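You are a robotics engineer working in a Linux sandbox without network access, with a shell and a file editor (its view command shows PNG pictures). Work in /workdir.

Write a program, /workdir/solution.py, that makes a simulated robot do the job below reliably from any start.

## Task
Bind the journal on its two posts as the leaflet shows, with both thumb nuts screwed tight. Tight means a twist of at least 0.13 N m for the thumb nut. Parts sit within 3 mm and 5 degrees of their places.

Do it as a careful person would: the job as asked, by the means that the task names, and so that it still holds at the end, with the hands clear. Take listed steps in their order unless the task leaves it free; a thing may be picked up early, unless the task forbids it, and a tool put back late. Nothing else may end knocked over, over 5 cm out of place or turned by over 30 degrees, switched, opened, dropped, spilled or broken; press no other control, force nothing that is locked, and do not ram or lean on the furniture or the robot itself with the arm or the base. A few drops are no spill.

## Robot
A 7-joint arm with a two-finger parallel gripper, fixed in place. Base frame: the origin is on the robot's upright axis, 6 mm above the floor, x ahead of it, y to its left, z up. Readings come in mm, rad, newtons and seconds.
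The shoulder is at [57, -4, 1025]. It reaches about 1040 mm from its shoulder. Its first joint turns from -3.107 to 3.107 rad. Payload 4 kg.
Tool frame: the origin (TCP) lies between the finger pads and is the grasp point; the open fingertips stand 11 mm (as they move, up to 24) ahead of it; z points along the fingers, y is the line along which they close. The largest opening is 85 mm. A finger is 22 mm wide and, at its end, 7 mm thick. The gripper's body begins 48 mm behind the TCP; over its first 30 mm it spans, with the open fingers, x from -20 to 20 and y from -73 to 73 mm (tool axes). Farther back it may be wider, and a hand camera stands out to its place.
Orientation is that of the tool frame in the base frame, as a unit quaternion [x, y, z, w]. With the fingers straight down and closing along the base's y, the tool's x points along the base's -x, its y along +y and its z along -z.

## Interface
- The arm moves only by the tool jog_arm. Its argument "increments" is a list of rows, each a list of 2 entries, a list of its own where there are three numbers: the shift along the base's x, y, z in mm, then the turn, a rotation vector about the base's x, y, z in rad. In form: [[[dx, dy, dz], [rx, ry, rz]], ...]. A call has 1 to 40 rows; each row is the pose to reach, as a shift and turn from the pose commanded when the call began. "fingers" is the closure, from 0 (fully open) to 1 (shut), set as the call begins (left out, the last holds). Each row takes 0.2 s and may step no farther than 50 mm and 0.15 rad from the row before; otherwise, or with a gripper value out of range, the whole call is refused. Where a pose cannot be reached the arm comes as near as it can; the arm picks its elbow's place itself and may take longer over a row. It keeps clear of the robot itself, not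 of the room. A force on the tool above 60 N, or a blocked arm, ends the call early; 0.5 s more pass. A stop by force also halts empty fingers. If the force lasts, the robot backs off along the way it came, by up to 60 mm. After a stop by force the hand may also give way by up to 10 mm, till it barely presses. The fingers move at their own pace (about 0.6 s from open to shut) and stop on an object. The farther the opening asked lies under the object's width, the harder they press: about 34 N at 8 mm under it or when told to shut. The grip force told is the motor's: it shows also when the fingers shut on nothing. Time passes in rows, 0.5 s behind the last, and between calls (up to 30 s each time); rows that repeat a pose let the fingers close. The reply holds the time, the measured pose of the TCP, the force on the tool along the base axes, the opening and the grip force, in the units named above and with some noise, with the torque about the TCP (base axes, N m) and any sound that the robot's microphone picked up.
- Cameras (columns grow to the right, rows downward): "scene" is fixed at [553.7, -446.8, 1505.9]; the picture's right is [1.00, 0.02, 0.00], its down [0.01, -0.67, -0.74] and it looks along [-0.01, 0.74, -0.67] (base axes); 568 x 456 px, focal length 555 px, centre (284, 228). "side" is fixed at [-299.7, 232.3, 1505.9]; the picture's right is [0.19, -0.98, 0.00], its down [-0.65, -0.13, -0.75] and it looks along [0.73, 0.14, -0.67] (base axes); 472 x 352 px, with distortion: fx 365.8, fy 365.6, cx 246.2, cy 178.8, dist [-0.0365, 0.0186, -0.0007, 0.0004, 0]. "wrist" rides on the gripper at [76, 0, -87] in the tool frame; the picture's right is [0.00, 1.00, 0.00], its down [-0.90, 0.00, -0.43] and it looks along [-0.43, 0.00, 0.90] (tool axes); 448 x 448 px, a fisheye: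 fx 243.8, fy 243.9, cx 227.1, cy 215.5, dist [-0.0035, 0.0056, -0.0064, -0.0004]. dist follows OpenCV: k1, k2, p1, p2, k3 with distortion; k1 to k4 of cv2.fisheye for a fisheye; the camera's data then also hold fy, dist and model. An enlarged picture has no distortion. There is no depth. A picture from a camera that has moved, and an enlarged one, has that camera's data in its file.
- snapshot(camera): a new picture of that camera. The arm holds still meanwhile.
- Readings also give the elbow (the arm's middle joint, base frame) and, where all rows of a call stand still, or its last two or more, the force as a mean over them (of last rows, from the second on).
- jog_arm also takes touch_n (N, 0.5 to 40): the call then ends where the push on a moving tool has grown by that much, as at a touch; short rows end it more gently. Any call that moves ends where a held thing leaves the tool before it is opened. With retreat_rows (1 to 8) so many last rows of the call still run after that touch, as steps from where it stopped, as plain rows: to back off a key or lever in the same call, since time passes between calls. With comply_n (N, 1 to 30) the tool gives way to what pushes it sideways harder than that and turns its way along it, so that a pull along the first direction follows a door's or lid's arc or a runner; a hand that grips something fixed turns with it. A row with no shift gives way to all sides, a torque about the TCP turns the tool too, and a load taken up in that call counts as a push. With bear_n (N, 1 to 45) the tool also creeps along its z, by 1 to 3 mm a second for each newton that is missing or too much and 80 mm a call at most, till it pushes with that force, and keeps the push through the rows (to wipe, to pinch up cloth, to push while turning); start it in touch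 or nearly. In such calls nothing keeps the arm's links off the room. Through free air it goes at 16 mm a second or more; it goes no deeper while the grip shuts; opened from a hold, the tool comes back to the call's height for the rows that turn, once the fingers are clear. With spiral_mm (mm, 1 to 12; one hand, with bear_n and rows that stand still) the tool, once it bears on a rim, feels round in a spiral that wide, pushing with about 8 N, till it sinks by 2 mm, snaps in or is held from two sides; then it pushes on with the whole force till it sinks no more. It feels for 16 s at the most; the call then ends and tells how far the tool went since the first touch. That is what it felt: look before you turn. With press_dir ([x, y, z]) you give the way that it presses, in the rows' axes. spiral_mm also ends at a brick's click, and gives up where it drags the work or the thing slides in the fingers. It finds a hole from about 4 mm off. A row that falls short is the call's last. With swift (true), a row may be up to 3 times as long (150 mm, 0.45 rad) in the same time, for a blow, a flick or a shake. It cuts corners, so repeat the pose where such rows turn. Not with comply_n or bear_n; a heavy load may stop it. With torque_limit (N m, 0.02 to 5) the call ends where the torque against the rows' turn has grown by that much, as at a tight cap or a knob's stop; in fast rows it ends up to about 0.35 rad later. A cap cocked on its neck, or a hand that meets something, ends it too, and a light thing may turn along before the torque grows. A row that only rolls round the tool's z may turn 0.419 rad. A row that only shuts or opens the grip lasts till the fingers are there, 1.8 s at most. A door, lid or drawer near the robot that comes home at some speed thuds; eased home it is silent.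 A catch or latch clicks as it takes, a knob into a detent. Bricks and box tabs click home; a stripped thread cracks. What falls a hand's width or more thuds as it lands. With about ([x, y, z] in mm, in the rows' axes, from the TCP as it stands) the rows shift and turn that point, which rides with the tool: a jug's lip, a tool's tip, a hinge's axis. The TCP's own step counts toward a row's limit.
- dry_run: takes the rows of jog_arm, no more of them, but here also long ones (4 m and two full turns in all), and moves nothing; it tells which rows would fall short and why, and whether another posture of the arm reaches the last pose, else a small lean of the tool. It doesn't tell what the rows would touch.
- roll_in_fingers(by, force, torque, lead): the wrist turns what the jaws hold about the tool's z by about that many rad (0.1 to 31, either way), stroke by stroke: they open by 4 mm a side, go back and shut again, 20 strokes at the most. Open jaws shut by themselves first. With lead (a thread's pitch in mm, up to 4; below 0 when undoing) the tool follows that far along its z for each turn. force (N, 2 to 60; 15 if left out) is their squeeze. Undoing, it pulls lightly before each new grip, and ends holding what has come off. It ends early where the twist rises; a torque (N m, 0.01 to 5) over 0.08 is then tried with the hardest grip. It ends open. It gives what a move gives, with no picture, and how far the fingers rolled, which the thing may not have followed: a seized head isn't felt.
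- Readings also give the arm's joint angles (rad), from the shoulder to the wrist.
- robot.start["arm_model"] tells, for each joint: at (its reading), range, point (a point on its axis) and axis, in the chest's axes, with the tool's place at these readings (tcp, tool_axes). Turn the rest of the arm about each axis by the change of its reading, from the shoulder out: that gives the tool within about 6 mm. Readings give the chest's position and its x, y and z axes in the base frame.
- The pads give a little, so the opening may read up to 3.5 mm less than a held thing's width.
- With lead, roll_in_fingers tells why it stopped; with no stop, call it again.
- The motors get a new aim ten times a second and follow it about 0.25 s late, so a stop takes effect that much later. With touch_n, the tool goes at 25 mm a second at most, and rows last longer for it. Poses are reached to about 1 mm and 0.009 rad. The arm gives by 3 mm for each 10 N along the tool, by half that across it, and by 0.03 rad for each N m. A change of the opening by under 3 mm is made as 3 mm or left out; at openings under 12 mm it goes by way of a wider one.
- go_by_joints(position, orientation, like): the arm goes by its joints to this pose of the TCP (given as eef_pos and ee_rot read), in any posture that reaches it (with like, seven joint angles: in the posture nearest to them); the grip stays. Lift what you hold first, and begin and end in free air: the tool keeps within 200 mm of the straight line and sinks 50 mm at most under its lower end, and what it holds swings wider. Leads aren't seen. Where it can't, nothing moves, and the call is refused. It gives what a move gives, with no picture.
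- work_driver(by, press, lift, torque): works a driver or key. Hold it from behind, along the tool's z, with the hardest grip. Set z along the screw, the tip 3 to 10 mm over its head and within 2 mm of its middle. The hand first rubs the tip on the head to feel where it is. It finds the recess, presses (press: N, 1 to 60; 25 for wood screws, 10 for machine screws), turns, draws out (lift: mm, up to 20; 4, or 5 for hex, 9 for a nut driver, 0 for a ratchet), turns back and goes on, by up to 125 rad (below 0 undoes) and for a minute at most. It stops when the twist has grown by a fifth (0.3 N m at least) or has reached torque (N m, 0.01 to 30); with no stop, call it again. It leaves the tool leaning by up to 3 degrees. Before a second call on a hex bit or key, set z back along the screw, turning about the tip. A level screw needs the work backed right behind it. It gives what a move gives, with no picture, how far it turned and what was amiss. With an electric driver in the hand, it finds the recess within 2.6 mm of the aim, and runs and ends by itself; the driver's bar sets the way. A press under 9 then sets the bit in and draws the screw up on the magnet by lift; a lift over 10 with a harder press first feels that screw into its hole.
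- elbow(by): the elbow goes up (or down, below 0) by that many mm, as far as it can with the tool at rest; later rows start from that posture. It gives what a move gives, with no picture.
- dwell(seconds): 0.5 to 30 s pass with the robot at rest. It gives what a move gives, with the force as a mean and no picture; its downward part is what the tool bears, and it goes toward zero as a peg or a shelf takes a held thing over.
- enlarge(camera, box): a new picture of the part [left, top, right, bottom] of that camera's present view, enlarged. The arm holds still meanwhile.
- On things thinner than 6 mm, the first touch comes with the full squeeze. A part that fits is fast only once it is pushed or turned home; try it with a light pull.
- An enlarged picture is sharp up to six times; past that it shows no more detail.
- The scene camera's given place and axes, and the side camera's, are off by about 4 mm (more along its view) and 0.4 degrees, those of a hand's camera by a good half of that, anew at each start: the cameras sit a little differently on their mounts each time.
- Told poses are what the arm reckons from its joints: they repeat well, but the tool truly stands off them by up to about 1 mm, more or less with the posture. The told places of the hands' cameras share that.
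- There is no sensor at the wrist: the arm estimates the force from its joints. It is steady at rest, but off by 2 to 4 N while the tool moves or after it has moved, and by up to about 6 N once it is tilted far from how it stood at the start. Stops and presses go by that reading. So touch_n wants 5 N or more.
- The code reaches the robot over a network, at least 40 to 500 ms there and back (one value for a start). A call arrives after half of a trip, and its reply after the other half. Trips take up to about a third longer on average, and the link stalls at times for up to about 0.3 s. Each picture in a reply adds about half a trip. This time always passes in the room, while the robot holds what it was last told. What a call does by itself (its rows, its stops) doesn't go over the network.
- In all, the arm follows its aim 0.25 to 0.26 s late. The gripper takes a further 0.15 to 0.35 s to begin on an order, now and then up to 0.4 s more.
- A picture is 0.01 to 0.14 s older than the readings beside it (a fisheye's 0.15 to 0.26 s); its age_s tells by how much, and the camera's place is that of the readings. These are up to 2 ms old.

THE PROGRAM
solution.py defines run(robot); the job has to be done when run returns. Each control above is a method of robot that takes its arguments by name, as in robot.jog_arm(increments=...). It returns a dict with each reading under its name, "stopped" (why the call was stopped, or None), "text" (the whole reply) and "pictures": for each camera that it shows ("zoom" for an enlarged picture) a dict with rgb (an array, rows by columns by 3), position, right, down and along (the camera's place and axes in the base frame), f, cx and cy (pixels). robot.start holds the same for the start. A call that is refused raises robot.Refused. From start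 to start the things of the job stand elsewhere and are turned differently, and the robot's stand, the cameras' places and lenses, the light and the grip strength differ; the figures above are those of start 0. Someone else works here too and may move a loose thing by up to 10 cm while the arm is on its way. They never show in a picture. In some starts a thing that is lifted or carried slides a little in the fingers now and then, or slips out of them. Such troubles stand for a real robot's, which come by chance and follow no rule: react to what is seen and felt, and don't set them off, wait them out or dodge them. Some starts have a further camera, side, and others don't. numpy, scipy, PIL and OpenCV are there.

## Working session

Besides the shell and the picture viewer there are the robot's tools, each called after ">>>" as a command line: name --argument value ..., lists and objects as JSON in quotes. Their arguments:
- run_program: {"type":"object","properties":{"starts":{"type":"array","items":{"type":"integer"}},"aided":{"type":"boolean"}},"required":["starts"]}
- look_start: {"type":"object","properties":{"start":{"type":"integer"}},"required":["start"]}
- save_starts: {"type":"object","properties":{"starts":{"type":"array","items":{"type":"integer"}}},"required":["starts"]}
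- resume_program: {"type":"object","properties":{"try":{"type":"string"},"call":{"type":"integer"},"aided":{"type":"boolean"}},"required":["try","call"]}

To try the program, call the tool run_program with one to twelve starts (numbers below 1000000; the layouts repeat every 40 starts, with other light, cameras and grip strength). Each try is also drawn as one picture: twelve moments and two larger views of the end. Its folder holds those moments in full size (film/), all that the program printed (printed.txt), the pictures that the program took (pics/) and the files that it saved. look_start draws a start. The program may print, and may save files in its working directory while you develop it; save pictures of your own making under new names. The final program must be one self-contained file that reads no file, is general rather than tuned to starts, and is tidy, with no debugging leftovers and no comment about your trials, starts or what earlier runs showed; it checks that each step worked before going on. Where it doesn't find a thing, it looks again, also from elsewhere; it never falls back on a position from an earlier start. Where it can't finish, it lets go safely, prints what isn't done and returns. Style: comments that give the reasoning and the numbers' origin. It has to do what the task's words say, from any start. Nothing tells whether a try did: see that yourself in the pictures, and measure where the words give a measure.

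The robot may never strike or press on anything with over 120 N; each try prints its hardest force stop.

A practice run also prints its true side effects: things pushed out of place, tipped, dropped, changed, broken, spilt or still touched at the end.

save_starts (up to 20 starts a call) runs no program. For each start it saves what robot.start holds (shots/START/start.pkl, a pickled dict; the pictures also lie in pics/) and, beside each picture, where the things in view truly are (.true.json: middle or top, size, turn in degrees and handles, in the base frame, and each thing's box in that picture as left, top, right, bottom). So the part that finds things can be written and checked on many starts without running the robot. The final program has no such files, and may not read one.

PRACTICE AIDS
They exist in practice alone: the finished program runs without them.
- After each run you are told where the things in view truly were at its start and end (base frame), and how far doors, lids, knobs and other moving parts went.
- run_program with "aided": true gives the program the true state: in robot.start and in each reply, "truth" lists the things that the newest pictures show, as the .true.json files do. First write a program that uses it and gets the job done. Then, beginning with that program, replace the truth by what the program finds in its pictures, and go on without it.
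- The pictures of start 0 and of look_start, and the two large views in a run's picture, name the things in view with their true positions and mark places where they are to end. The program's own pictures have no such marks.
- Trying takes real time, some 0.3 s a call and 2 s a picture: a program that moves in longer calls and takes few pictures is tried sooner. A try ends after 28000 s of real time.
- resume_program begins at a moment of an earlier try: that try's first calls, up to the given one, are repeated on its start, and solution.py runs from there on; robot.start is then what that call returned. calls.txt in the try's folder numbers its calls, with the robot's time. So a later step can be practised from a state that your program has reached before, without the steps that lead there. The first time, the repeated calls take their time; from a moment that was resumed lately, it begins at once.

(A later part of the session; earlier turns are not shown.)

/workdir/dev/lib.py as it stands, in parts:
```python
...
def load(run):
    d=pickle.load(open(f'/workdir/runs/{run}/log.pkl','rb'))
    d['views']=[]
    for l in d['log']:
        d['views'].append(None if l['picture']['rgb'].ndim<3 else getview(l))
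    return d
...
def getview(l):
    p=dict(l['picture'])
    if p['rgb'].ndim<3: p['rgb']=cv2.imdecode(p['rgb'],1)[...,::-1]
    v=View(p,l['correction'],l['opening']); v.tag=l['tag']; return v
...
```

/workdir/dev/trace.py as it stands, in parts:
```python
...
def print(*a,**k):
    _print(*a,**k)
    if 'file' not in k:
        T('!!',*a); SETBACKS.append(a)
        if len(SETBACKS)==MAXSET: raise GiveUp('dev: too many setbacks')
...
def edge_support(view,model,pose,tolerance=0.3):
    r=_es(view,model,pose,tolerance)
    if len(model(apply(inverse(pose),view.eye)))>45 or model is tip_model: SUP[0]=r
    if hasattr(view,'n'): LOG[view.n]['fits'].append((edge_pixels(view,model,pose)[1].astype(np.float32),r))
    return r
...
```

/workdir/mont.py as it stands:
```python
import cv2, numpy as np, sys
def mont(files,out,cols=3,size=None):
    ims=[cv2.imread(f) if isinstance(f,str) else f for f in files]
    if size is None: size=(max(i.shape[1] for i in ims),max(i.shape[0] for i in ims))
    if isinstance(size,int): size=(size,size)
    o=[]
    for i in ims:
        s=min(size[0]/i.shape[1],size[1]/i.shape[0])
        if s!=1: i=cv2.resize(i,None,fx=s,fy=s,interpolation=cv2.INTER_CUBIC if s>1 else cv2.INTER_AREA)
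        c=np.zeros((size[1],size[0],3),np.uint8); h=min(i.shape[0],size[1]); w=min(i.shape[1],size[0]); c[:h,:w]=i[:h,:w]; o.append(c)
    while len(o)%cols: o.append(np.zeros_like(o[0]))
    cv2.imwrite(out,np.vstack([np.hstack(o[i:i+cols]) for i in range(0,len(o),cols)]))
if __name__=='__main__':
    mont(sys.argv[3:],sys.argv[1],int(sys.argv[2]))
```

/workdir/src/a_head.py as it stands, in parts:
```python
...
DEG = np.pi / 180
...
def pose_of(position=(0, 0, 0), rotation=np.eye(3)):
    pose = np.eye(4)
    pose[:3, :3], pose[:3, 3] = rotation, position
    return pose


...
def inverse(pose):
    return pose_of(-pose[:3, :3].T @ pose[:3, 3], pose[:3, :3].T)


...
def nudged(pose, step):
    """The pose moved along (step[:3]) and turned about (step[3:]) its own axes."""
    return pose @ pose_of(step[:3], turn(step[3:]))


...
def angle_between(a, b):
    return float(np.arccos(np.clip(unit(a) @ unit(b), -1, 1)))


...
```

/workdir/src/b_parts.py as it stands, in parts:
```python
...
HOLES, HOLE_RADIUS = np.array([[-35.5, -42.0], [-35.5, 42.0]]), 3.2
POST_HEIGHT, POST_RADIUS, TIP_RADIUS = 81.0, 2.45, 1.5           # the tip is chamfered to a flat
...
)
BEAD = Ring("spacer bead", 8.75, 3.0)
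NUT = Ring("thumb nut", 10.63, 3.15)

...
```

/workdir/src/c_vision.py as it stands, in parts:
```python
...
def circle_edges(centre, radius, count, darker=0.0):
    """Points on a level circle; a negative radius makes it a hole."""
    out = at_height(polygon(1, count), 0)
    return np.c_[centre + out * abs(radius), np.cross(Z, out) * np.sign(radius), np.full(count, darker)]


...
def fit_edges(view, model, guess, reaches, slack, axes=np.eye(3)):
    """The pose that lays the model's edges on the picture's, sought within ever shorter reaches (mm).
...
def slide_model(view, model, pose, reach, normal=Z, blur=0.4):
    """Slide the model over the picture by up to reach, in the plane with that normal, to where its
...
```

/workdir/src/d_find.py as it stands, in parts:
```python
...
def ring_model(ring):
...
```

```bash
cd /workdir && python3 - <<'E'
from dev.lib import *
for r in (2,5,6,7):
    d=load(f'018_start{r}')
    print(r,[(i,l['tag'],l['step'],round(l['opening'])) for i,l in enumerate(d['log']) if l['step']>=16 and l['tag'] in('add','add/is_seated')])
E
python3 dev/lib.py 018_start5 262-267 3 440; grep -n -B6 '!!' runs/018_start6/trace.txt | cut -c1-200 | head -30
```

```text
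2 [(170, 'add', 16, 32), (171, 'add', 16, 32), (172, 'add', 16, 32), (173, 'add/is_seated', 16, 32), (174, 'add/is_seated', 17, 85), (175, 'add/is_seated', 17, 85), (194, 'add', 17, 33), (195, 'add', 17, 32), (196, 'add', 17, 33), (197, 'add/is_seated', 17, 33)]
5 [(264, 'add', 16, 32), (265, 'add', 16, 32), (266, 'add', 16, 32), (267, 'add/is_seated', 16, 32), (268, 'add/is_seated', 17, 85), (269, 'add/is_seated', 17, 85)]
6 [(279, 'add', 16, 32), (280, 'add', 16, 32), (281, 'add', 16, 31), (282, 'add/is_seated', 16, 34), (288, 'add', 17, 33)]
7 [(210, 'add', 16, 33), (211, 'add', 16, 32), (212, 'add', 16, 33), (213, 'add/is_seated', 16, 33), (219, 'add', 17, 33), (220, 'add', 17, 32), (221, 'add', 17, 32), (222, 'add/is_seated', 17, 32)]
76-measure_load[c201 v99 0.0s] [11.46 -0.31 25.33] sk0.2 sup0.87 part [ 0.5  1.6 76.5] y-1 t0.2 F[-0.7 -3.   0.8]
77-is_seated[c206 v100 0.0s] True sup0.82
78-add[c206 v100 0.7s] ==== 7 yellow page done
79-plan_grasp[c206 v100 0.2s] [150.8  18.7  25.9] y135 t0.0 held [-0.    0.   20.91] sk0.0 direct True
80-look_closely[c209 v101 0.1s] spacer bead [150.8  18.7   5. ] y-0 t0.0 e48 sup0.82 
81-plan_grasp[c209 v101 0.1s] [150.7  18.7  25.9] y120 t0.0 held [ 0.   -0.   20.91] sk0.0 direct True
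82:!! Step 8: the spacer bead isn't in the fingers as planned.
--
121-add[c323 v162 0.8s] ==== 10 pink page done
122-plan_grasp[c323 v162 0.1s] [205.8   8.8  25.9] y120 t0.0 held [-0.   -0.   20.91] sk0.0 direct True
123-look_closely[c326 v163 0.1s] spacer bead [205.4   9.1   5. ] y-0 t0.0 e49 sup0.87 
124-plan_grasp[c326 v163 0.1s] [205.4   9.1  25.9] y105 t0.0 held [ 0.   -0.   20.91] sk0.0 direct True
125-pick[c330 v163 0.5s] open 17.7 q[-0.01  1.58  0.56]
126-  call 331 jog_arm {} eef_pos: [408.9, 280.1, 837.2] | contact_force: [-1.8, 0.0, 1.0] | moment: [0.06, -0.4, -0.12] | opening: 0.0 | stopped in row 4: the held thing left the tool; the commanded 
127:!! Step 11: a move ended early (stopped in row 4: the held thing left the tool; the commanded pose is now the measured one).
--
176-measure_load[c455 v227 0.0s] [ 0.66 -0.3  19.48] sk1.5 sup0.83 part [-36.4 -39.5  77.4] y30 t0.8 F[-1.6 -0.1  1.3]
177-find_tips[c456 v228 0.0s] True [-35.62 -40.62] sup0.88 off [  0.45   0.36 -10.  ]
178-is_seated[c461 v229 0.0s] True sup0.93
179-add[c461 v229 0.9s] ==== 14 spacer bead done
180-plan_grasp[c461 v229 0.4s] [225.7 207.8  12. ] y-60 t7.0 held [ 8.7   0.   24.09] sk7.0 direct True
181-look_closely[c464 v230 0.1s] spacer bead [228.4 203.4 -13. ] y-0 t0.0 e48 sup0.93 
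182:!! Step 15: there is no way to grip the spacer bead.
--
228-measure_load[c576 v285 0.0s] [ 0.35  0.19 20.22] sk0.7 sup0.97 part [-68.9 -12.8  97.2] y45 t0.6 F[-1.  -0.6  0.1]
229-measure_load[c578 v286 0.0s] [-0.05 -0.74 19.78] sk0.7 sup0.95 part [-33.8  42.5  90.3] y45 t0.1 F[-2.5 -0.1 -0.6]
230-  call 579 jog_arm {'touch_n': 6} eef_pos: [365.3, 437.2, 851.7] | contact_force: [-2.9, -1.0, 1.4] | moment: [0.33, -0.53, -0.07] | opening: 21.6 | stopped in row 9: TOUCH
231-measure_load[c580 v287 0.0s] [ 0.22 -0.6  19.87] sk1.1 sup0.89 part [-34.6  42.8  81.3] y45 t0.5 F[-2.9 -1.   1.4]
232-  call 581 roll_in_fingers {'by': 31, 'lead': 0.8, 'torque': 0.2} eef_pos: [366.0, 437.4, 850.6] | contact_force: [-2.8, -1.3, 0.3] | mean force: [-2.84, -1.27, 0.2] | moment: [0.29, -0.38, -0.12]
233-  call 583 roll_in_fingers {'by': 31, 'lead': 0.8, 'torque': 0.2} eef_pos: [365.8, 439.3, 849.1] | contact_force: [-2.7, 2.3, -0.5] | mean force: [-2.69, 2.22, -0.56] | moment: [-0.35, -0.45, -0.1
```

View /tmp/a.png

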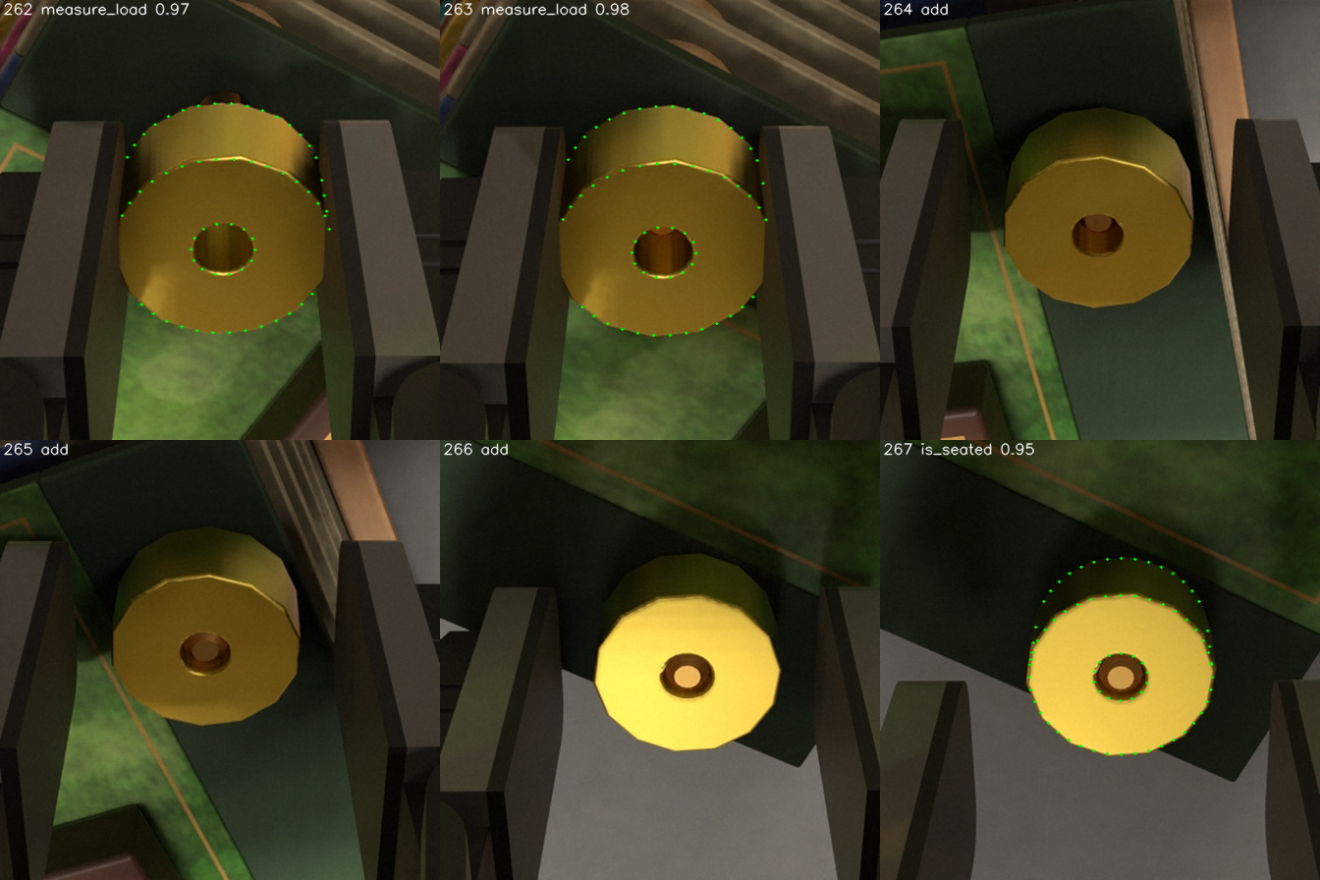

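View /workdir/runs/018_start7/film.png

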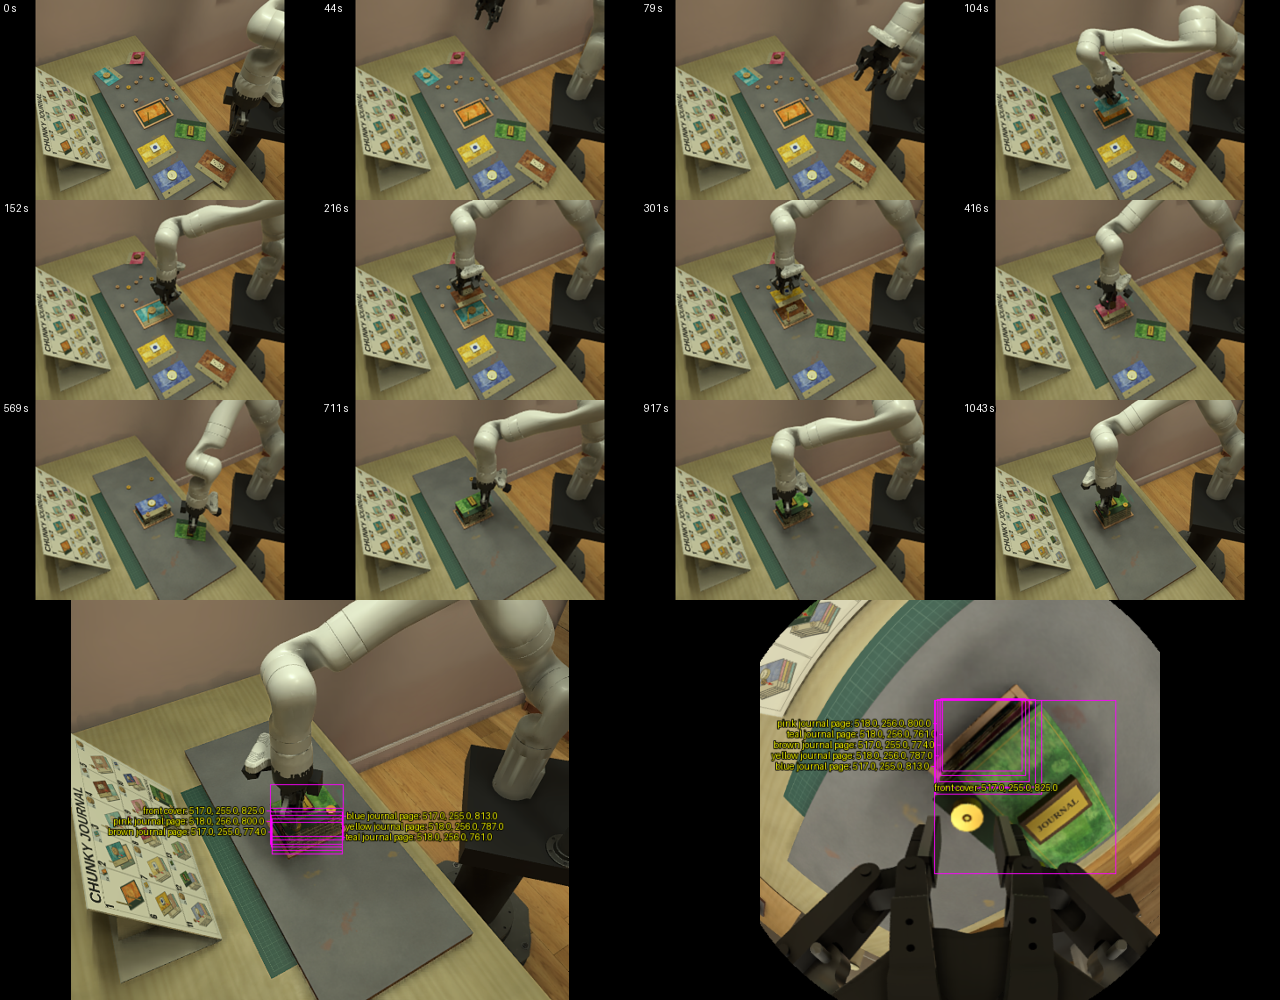

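```bash
cd /workdir && sed -i 's/Ring("spacer bead", 8.75/Ring("spacer bead", 8.85/; s/Ring("thumb nut", 10.63/Ring("thumb nut", 10.74/' src/b_parts.py && python3 - <<'E'
from dev.lib import *
def flat_model(_): return circle_edges(np.zeros(3), TIP_RADIUS, 24)
for r in (2,5,6,7):
    d=load(f'018_start{r}'); B=d['B']
    for i,l in enumerate(d['log']):
        if l['step']>=16 and l['tag'] in('add','add/is_seated') and l['opening']<50:
            v=getview(l); post=l['step']-16
            model=ring_model(NUT)
            seat=B@pose_of([*HOLES[post],78])
            pose=slide_model(v,model,seat,6,blur=0.6)[1]
            pose=fit_edges(v,model,pose,(2,1,0.6,0.4),(3,3,3,0.03,0.03,0.03))
            depths=np.arange(-1.5,6,0.15)
            sc=[slide_model(v,flat_model,nudged(pose,[0,0,5-dd,0,0,0]),0,blur=0.2)[0] for dd in depths]
            p=inverse(B)@pose
            print(r,i,p[:3,3],'sup %.2f'%edge_support(v,model,pose,0.35),'tilt %.1f'%(angle_between(p[:3,2],Z)/DEG),'depth %.2f score %.2f'%(depths[np.argmax(sc)],max(sc)),'held',(inverse(l['arm'])@pose)[:3,3],'tool tilt %.1f'%(angle_between(l['arm'][:3,2],-Z)/DEG))
E
grep -h roll_in runs/018_start7/trace.txt | cut -c1-300; grep -n roll_in runs/018_start7/calls.txt | cut -c1-200
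```

```text
2 170 [-34.74 -43.7   78.27] sup 0.88 tilt 0.0 depth 2.40 score 0.39 held [ 0.24  0.08 21.44] tool tilt 0.9
2 171 [-35.78 -43.45  76.58] sup 0.87 tilt 0.5 depth 0.45 score 0.56 held [ 0.28  0.35 22.34] tool tilt 0.5
2 172 [-35.18 -43.34  74.91] sup 0.97 tilt 0.5 depth -0.15 score 0.89 held [-0.31  0.79 24.  ] tool tilt 1.1
2 173 [-35.29 -43.14  74.93] sup 0.95 tilt 0.5 depth -0.15 score 0.89 held [-0.31  0.86 43.58] tool tilt 1.1
2 194 [-35.91  40.92  78.6 ] sup 0.89 tilt 0.3 depth 2.70 score 0.40 held [-0.75 -0.16 21.  ] tool tilt 1.1
2 195 [-35.99  41.26  76.64] sup 0.87 tilt 0.2 depth 0.90 score 0.56 held [-0.18  0.37 23.47] tool tilt 1.3
2 196 [-36.01  41.    75.5 ] sup 0.93 tilt 0.7 depth -0.30 score 0.83 held [-0.07 -0.15 24.52] tool tilt 1.5
2 197 [-35.57  40.78  76.08] sup 0.96 tilt 0.3 depth -0.45 score 0.81 held [ 0.78 -0.39 42.44] tool tilt 1.5
5 264 [-36.32 -41.47  78.4 ] sup 0.90 tilt 0.4 depth 2.10 score 0.53 held [-1.32 -0.25 19.15] tool tilt 2.0
5 265 [-36.21 -43.82  76.37] sup 0.90 tilt 0.2 depth 0.30 score 0.61 held [-0.65 -0.39 19.57] tool tilt 2.0
5 266 [-35.57 -42.77  75.3 ] sup 0.97 tilt 0.7 depth -0.15 score 0.91 held [ 1.26 -0.37 20.84] tool tilt 1.5
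5 267 [-35.58 -42.8   75.11] sup 0.95 tilt 0.6 depth -0.15 score 0.90 held [ 0.52 -0.18 41.72] tool tilt 1.5
6 279 [-36.25 -40.51  78.32] sup 0.88 tilt 0.4 depth 2.25 score 0.57 held [-0.85 -0.38 20.98] tool tilt 0.9
6 280 [-36.44 -41.5   76.49] sup 0.93 tilt 0.2 depth 0.30 score 0.64 held [-0.5  -0.69 20.7 ] tool tilt 0.5
6 281 [-36.77 -41.25  75.89] sup 0.97 tilt 0.5 depth -0.00 score 0.91 held [ 0.5  -0.57 21.29] tool tilt 0.9
6 282 [-36.78 -41.46  75.59] sup 0.95 tilt 0.6 depth -0.00 score 0.91 held [ 1.22 -0.71 42.7 ] tool tilt 0.8
6 288 [-33.94  43.05  78.8 ] sup 0.93 tilt 0.2 depth 2.55 score 0.43 held [ 0.13  0.13 21.29] tool tilt 0.5
7 210 [-35.84 -42.44  78.48] sup 0.92 tilt 0.2 depth -1.35 score 0.43 held [-0.88  0.18 20.72] tool tilt 0.5
7 211 [-36.95 -42.36  76.7 ] sup 0.88 tilt 0.2 depth 0.45 score 0.67 held [-0.47  0.08 21.81] tool tilt 0.8
7 212 [-36.01 -42.76  75.68] sup 0.95 tilt 0.6 depth -0.15 score 0.91 held [ 1.32  0.64 22.41] tool tilt 0.6
7 213 [-35.95 -42.84  75.19] sup 0.95 tilt 0.6 depth -0.15 score 0.91 held [ 1.15  0.88 42.6 ] tool tilt 0.6
7 219 [-35.54  42.38  78.8 ] sup 0.86 tilt 0.5 depth 2.55 score 0.41 held [ 0.05  0.19 20.91] tool tilt 0.6
7 220 [-36.1   42.7   76.85] sup 0.90 tilt 0.5 depth 0.75 score 0.57 held [-0.17 -0.06 22.46] tool tilt 1.1
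7 221 [-35.04  41.79  75.52] sup 0.95 tilt 0.6 depth -0.15 score 0.90 held [-1.67 -0.06 22.99] tool tilt 1.3
7 222 [-35.03  41.59  75.46] sup 0.96 tilt 0.5 depth -0.15 score 0.91 held [-1.86  0.92 42.73] tool tilt 1.3
  call 468 roll_in_fingers {'by': 31, 'lead': 0.8, 'torque': 0.2} eef_pos: [462.1, 251.6, 850.4] | contact_force: [0.9, -0.5, 0.4] | mean force: [0.82, -0.32, 0.37] | moment: [-0.15, 0.36, 0.01] | opening: 32.8 | fingers rolled: 16.406 | strokes: 6
  call 470 roll_in_fingers {'by': 31, 'lead': 0.8, 'torque': 0.2} eef_pos: [461.8, 252.3, 849.7] | contact_force: [1.9, 0.7, 0.3] | mean force: [1.9, 0.67, 0.24] | moment: [-0.31, 0.48, -0.05] | opening: 32.3 | fingers rolled: 15.708 | strokes: 6
  call 472 roll_in_fingers {'by': 31, 'lead': 0.8, 'torque': 0.2} eef_pos: [461.5, 252.5, 849.3] | contact_force: [1.3, -1.1, -0.2] | mean force: [1.27, -1.21, -0.14] | moment: [-0.16, 0.27, -0.16] | opening: 32.8 | fingers rolled: 6.301 | strokes: 5 | stopped: the twist at the wrist rose to the tor
  call 490 roll_in_fingers {'by': 31, 'lead': 0.8, 'torque': 0.2} eef_pos: [523.8, 310.6, 850.9] | contact_force: [2.2, -0.2, -0.1] | mean force: [2.23, -0.29, -0.15] | moment: [-0.25, 0.41, -0.06] | opening: 32.8 | fingers rolled: 15.359 | strokes: 6
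  call 492 roll_in_fingers {'by': 31, 'lead': 0.8, 'torque': 0.2} eef_pos: [523.1, 311.2, 850.5] | contact_force: [1.7, -0.5, 0.9] | mean force: [1.6, -0.5, 0.97] | moment: [-0.34, 0.33, -0.05] | opening: 32.1 | fingers rolled: 15.708 | strokes: 6
  call 494 roll_in_fingers {'by': 31, 'lead': 0.8, 'torque': 0.2} eef_pos: [525.2, 309.6, 849.7] | contact_force: [-0.2, 0.1, -0.7] | mean force: [-0.21, 0.74, -0.73] | moment: [-0.37, 0.04, -0.14] | opening: 32.1 | fingers rolled: 7.33 | strokes: 5 | stopped: the twist at the wrist rose to the torq
468:468 711.4 s roll_in_fingers
470:470 782.5 s roll_in_fingers
472:472 832.2 s roll_in_fingers
490:490 916.9 s roll_in_fingers
492:492 988.0 s roll_in_fingers
494:494 1039.7 s roll_in_fingers
```

```bash
cd /workdir && ls -d runs/01[1-7]* && ls -la runs/01[1-7]*/log.pkl | awk '{print $5,$9}' && python3 - <<'E'
from dev.lib import *
from collections import Counter
for r in sorted(glob.glob('runs/01[1-7]*/log.pkl')):
    try:
        d=pickle.load(open(r,'rb')); print(r,Counter(l['tag'] for l in d['log']).most_common(4))
    except Exception as e: print(r,e)
E
ls dev shots
```

```text
runs/011_start0
runs/011_start1
runs/011_start10
runs/011_start11
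runs/011_start12
runs/011_start13
runs/011_start16
runs/011_start3
runs/011_start4
runs/011_start9
runs/012_start10
runs/012_start11
runs/013_start2
runs/014_start2
runs/015_start2
runs/016_start2
runs/017_start2
runs/017_start5
13860416 runs/011_start0/log.pkl
13860416 runs/011_start1/log.pkl
13860416 runs/011_start10/log.pkl
13860416 runs/011_start11/log.pkl
13860416 runs/011_start12/log.pkl
13860416 runs/011_start13/log.pkl
13860416 runs/011_start16/log.pkl
13860416 runs/011_start3/log.pkl
13860416 runs/011_start4/log.pkl
13860416 runs/011_start9/log.pkl
10848202 runs/012_start10/log.pkl
9642892 runs/012_start11/log.pkl
4962446 runs/013_start2/log.pkl
26632438 runs/017_start2/log.pkl
38700185 runs/017_start5/log.pkl
runs/011_start0/log.pkl [('tile', 8), ('calib', 6), ('page', 6), ('first', 1)]
runs/011_start1/log.pkl [('tile', 8), ('calib', 6), ('page', 6), ('first', 1)]
runs/011_start10/log.pkl [('tile', 8), ('calib', 6), ('page', 6), ('first', 1)]
runs/011_start11/log.pkl [('tile', 8), ('calib', 6), ('page', 6), ('first', 1)]
runs/011_start12/log.pkl [('tile', 8), ('calib', 6), ('page', 6), ('first', 1)]
runs/011_start13/log.pkl [('tile', 8), ('calib', 6), ('page', 6), ('first', 1)]
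runs/011_start16/log.pkl [('tile', 8), ('calib', 6), ('page', 6), ('first', 1)]
runs/011_start3/log.pkl [('tile', 8), ('calib', 6), ('page', 6), ('first', 1)]
runs/011_start4/log.pkl [('tile', 8), ('calib', 6), ('page', 6), ('first', 1)]
runs/011_start9/log.pkl [('tile', 8), ('calib', 6), ('page', 6), ('first', 1)]
runs/012_start10/log.pkl [('tip', 10), ('ring0', 4), ('ring1', 4)]
runs/012_start11/log.pkl [('tip', 10), ('ring1', 4), ('ring0', 2)]
runs/013_start2/log.pkl [('survey/find_rings', 28), ('pick/look_closely', 12), ('add/measure_load', 12), ('find_board', 8)]
runs/017_start2/log.pkl [('survey/find_rings', 308), ('add/survey', 96), ('add/measure_load', 87), ('survey/find_pages', 50)]
runs/017_start5/log.pkl [('survey/find_rings', 380), ('add/survey', 128), ('add/measure_load', 107), ('survey/find_pages', 45)]
dev:
ba.py
e1.py
e2.py
e3.py
e4.py
e5.py
e6.py
ed.py
lib.py
log.py
m1.py
meas.py
meas2.py
meas3.py
p1.py
trace.py
x0.py

shots:
0
1
10
11
12
13
14
15
16
17
18
19
2
3
4
5
6
7
8
9
```

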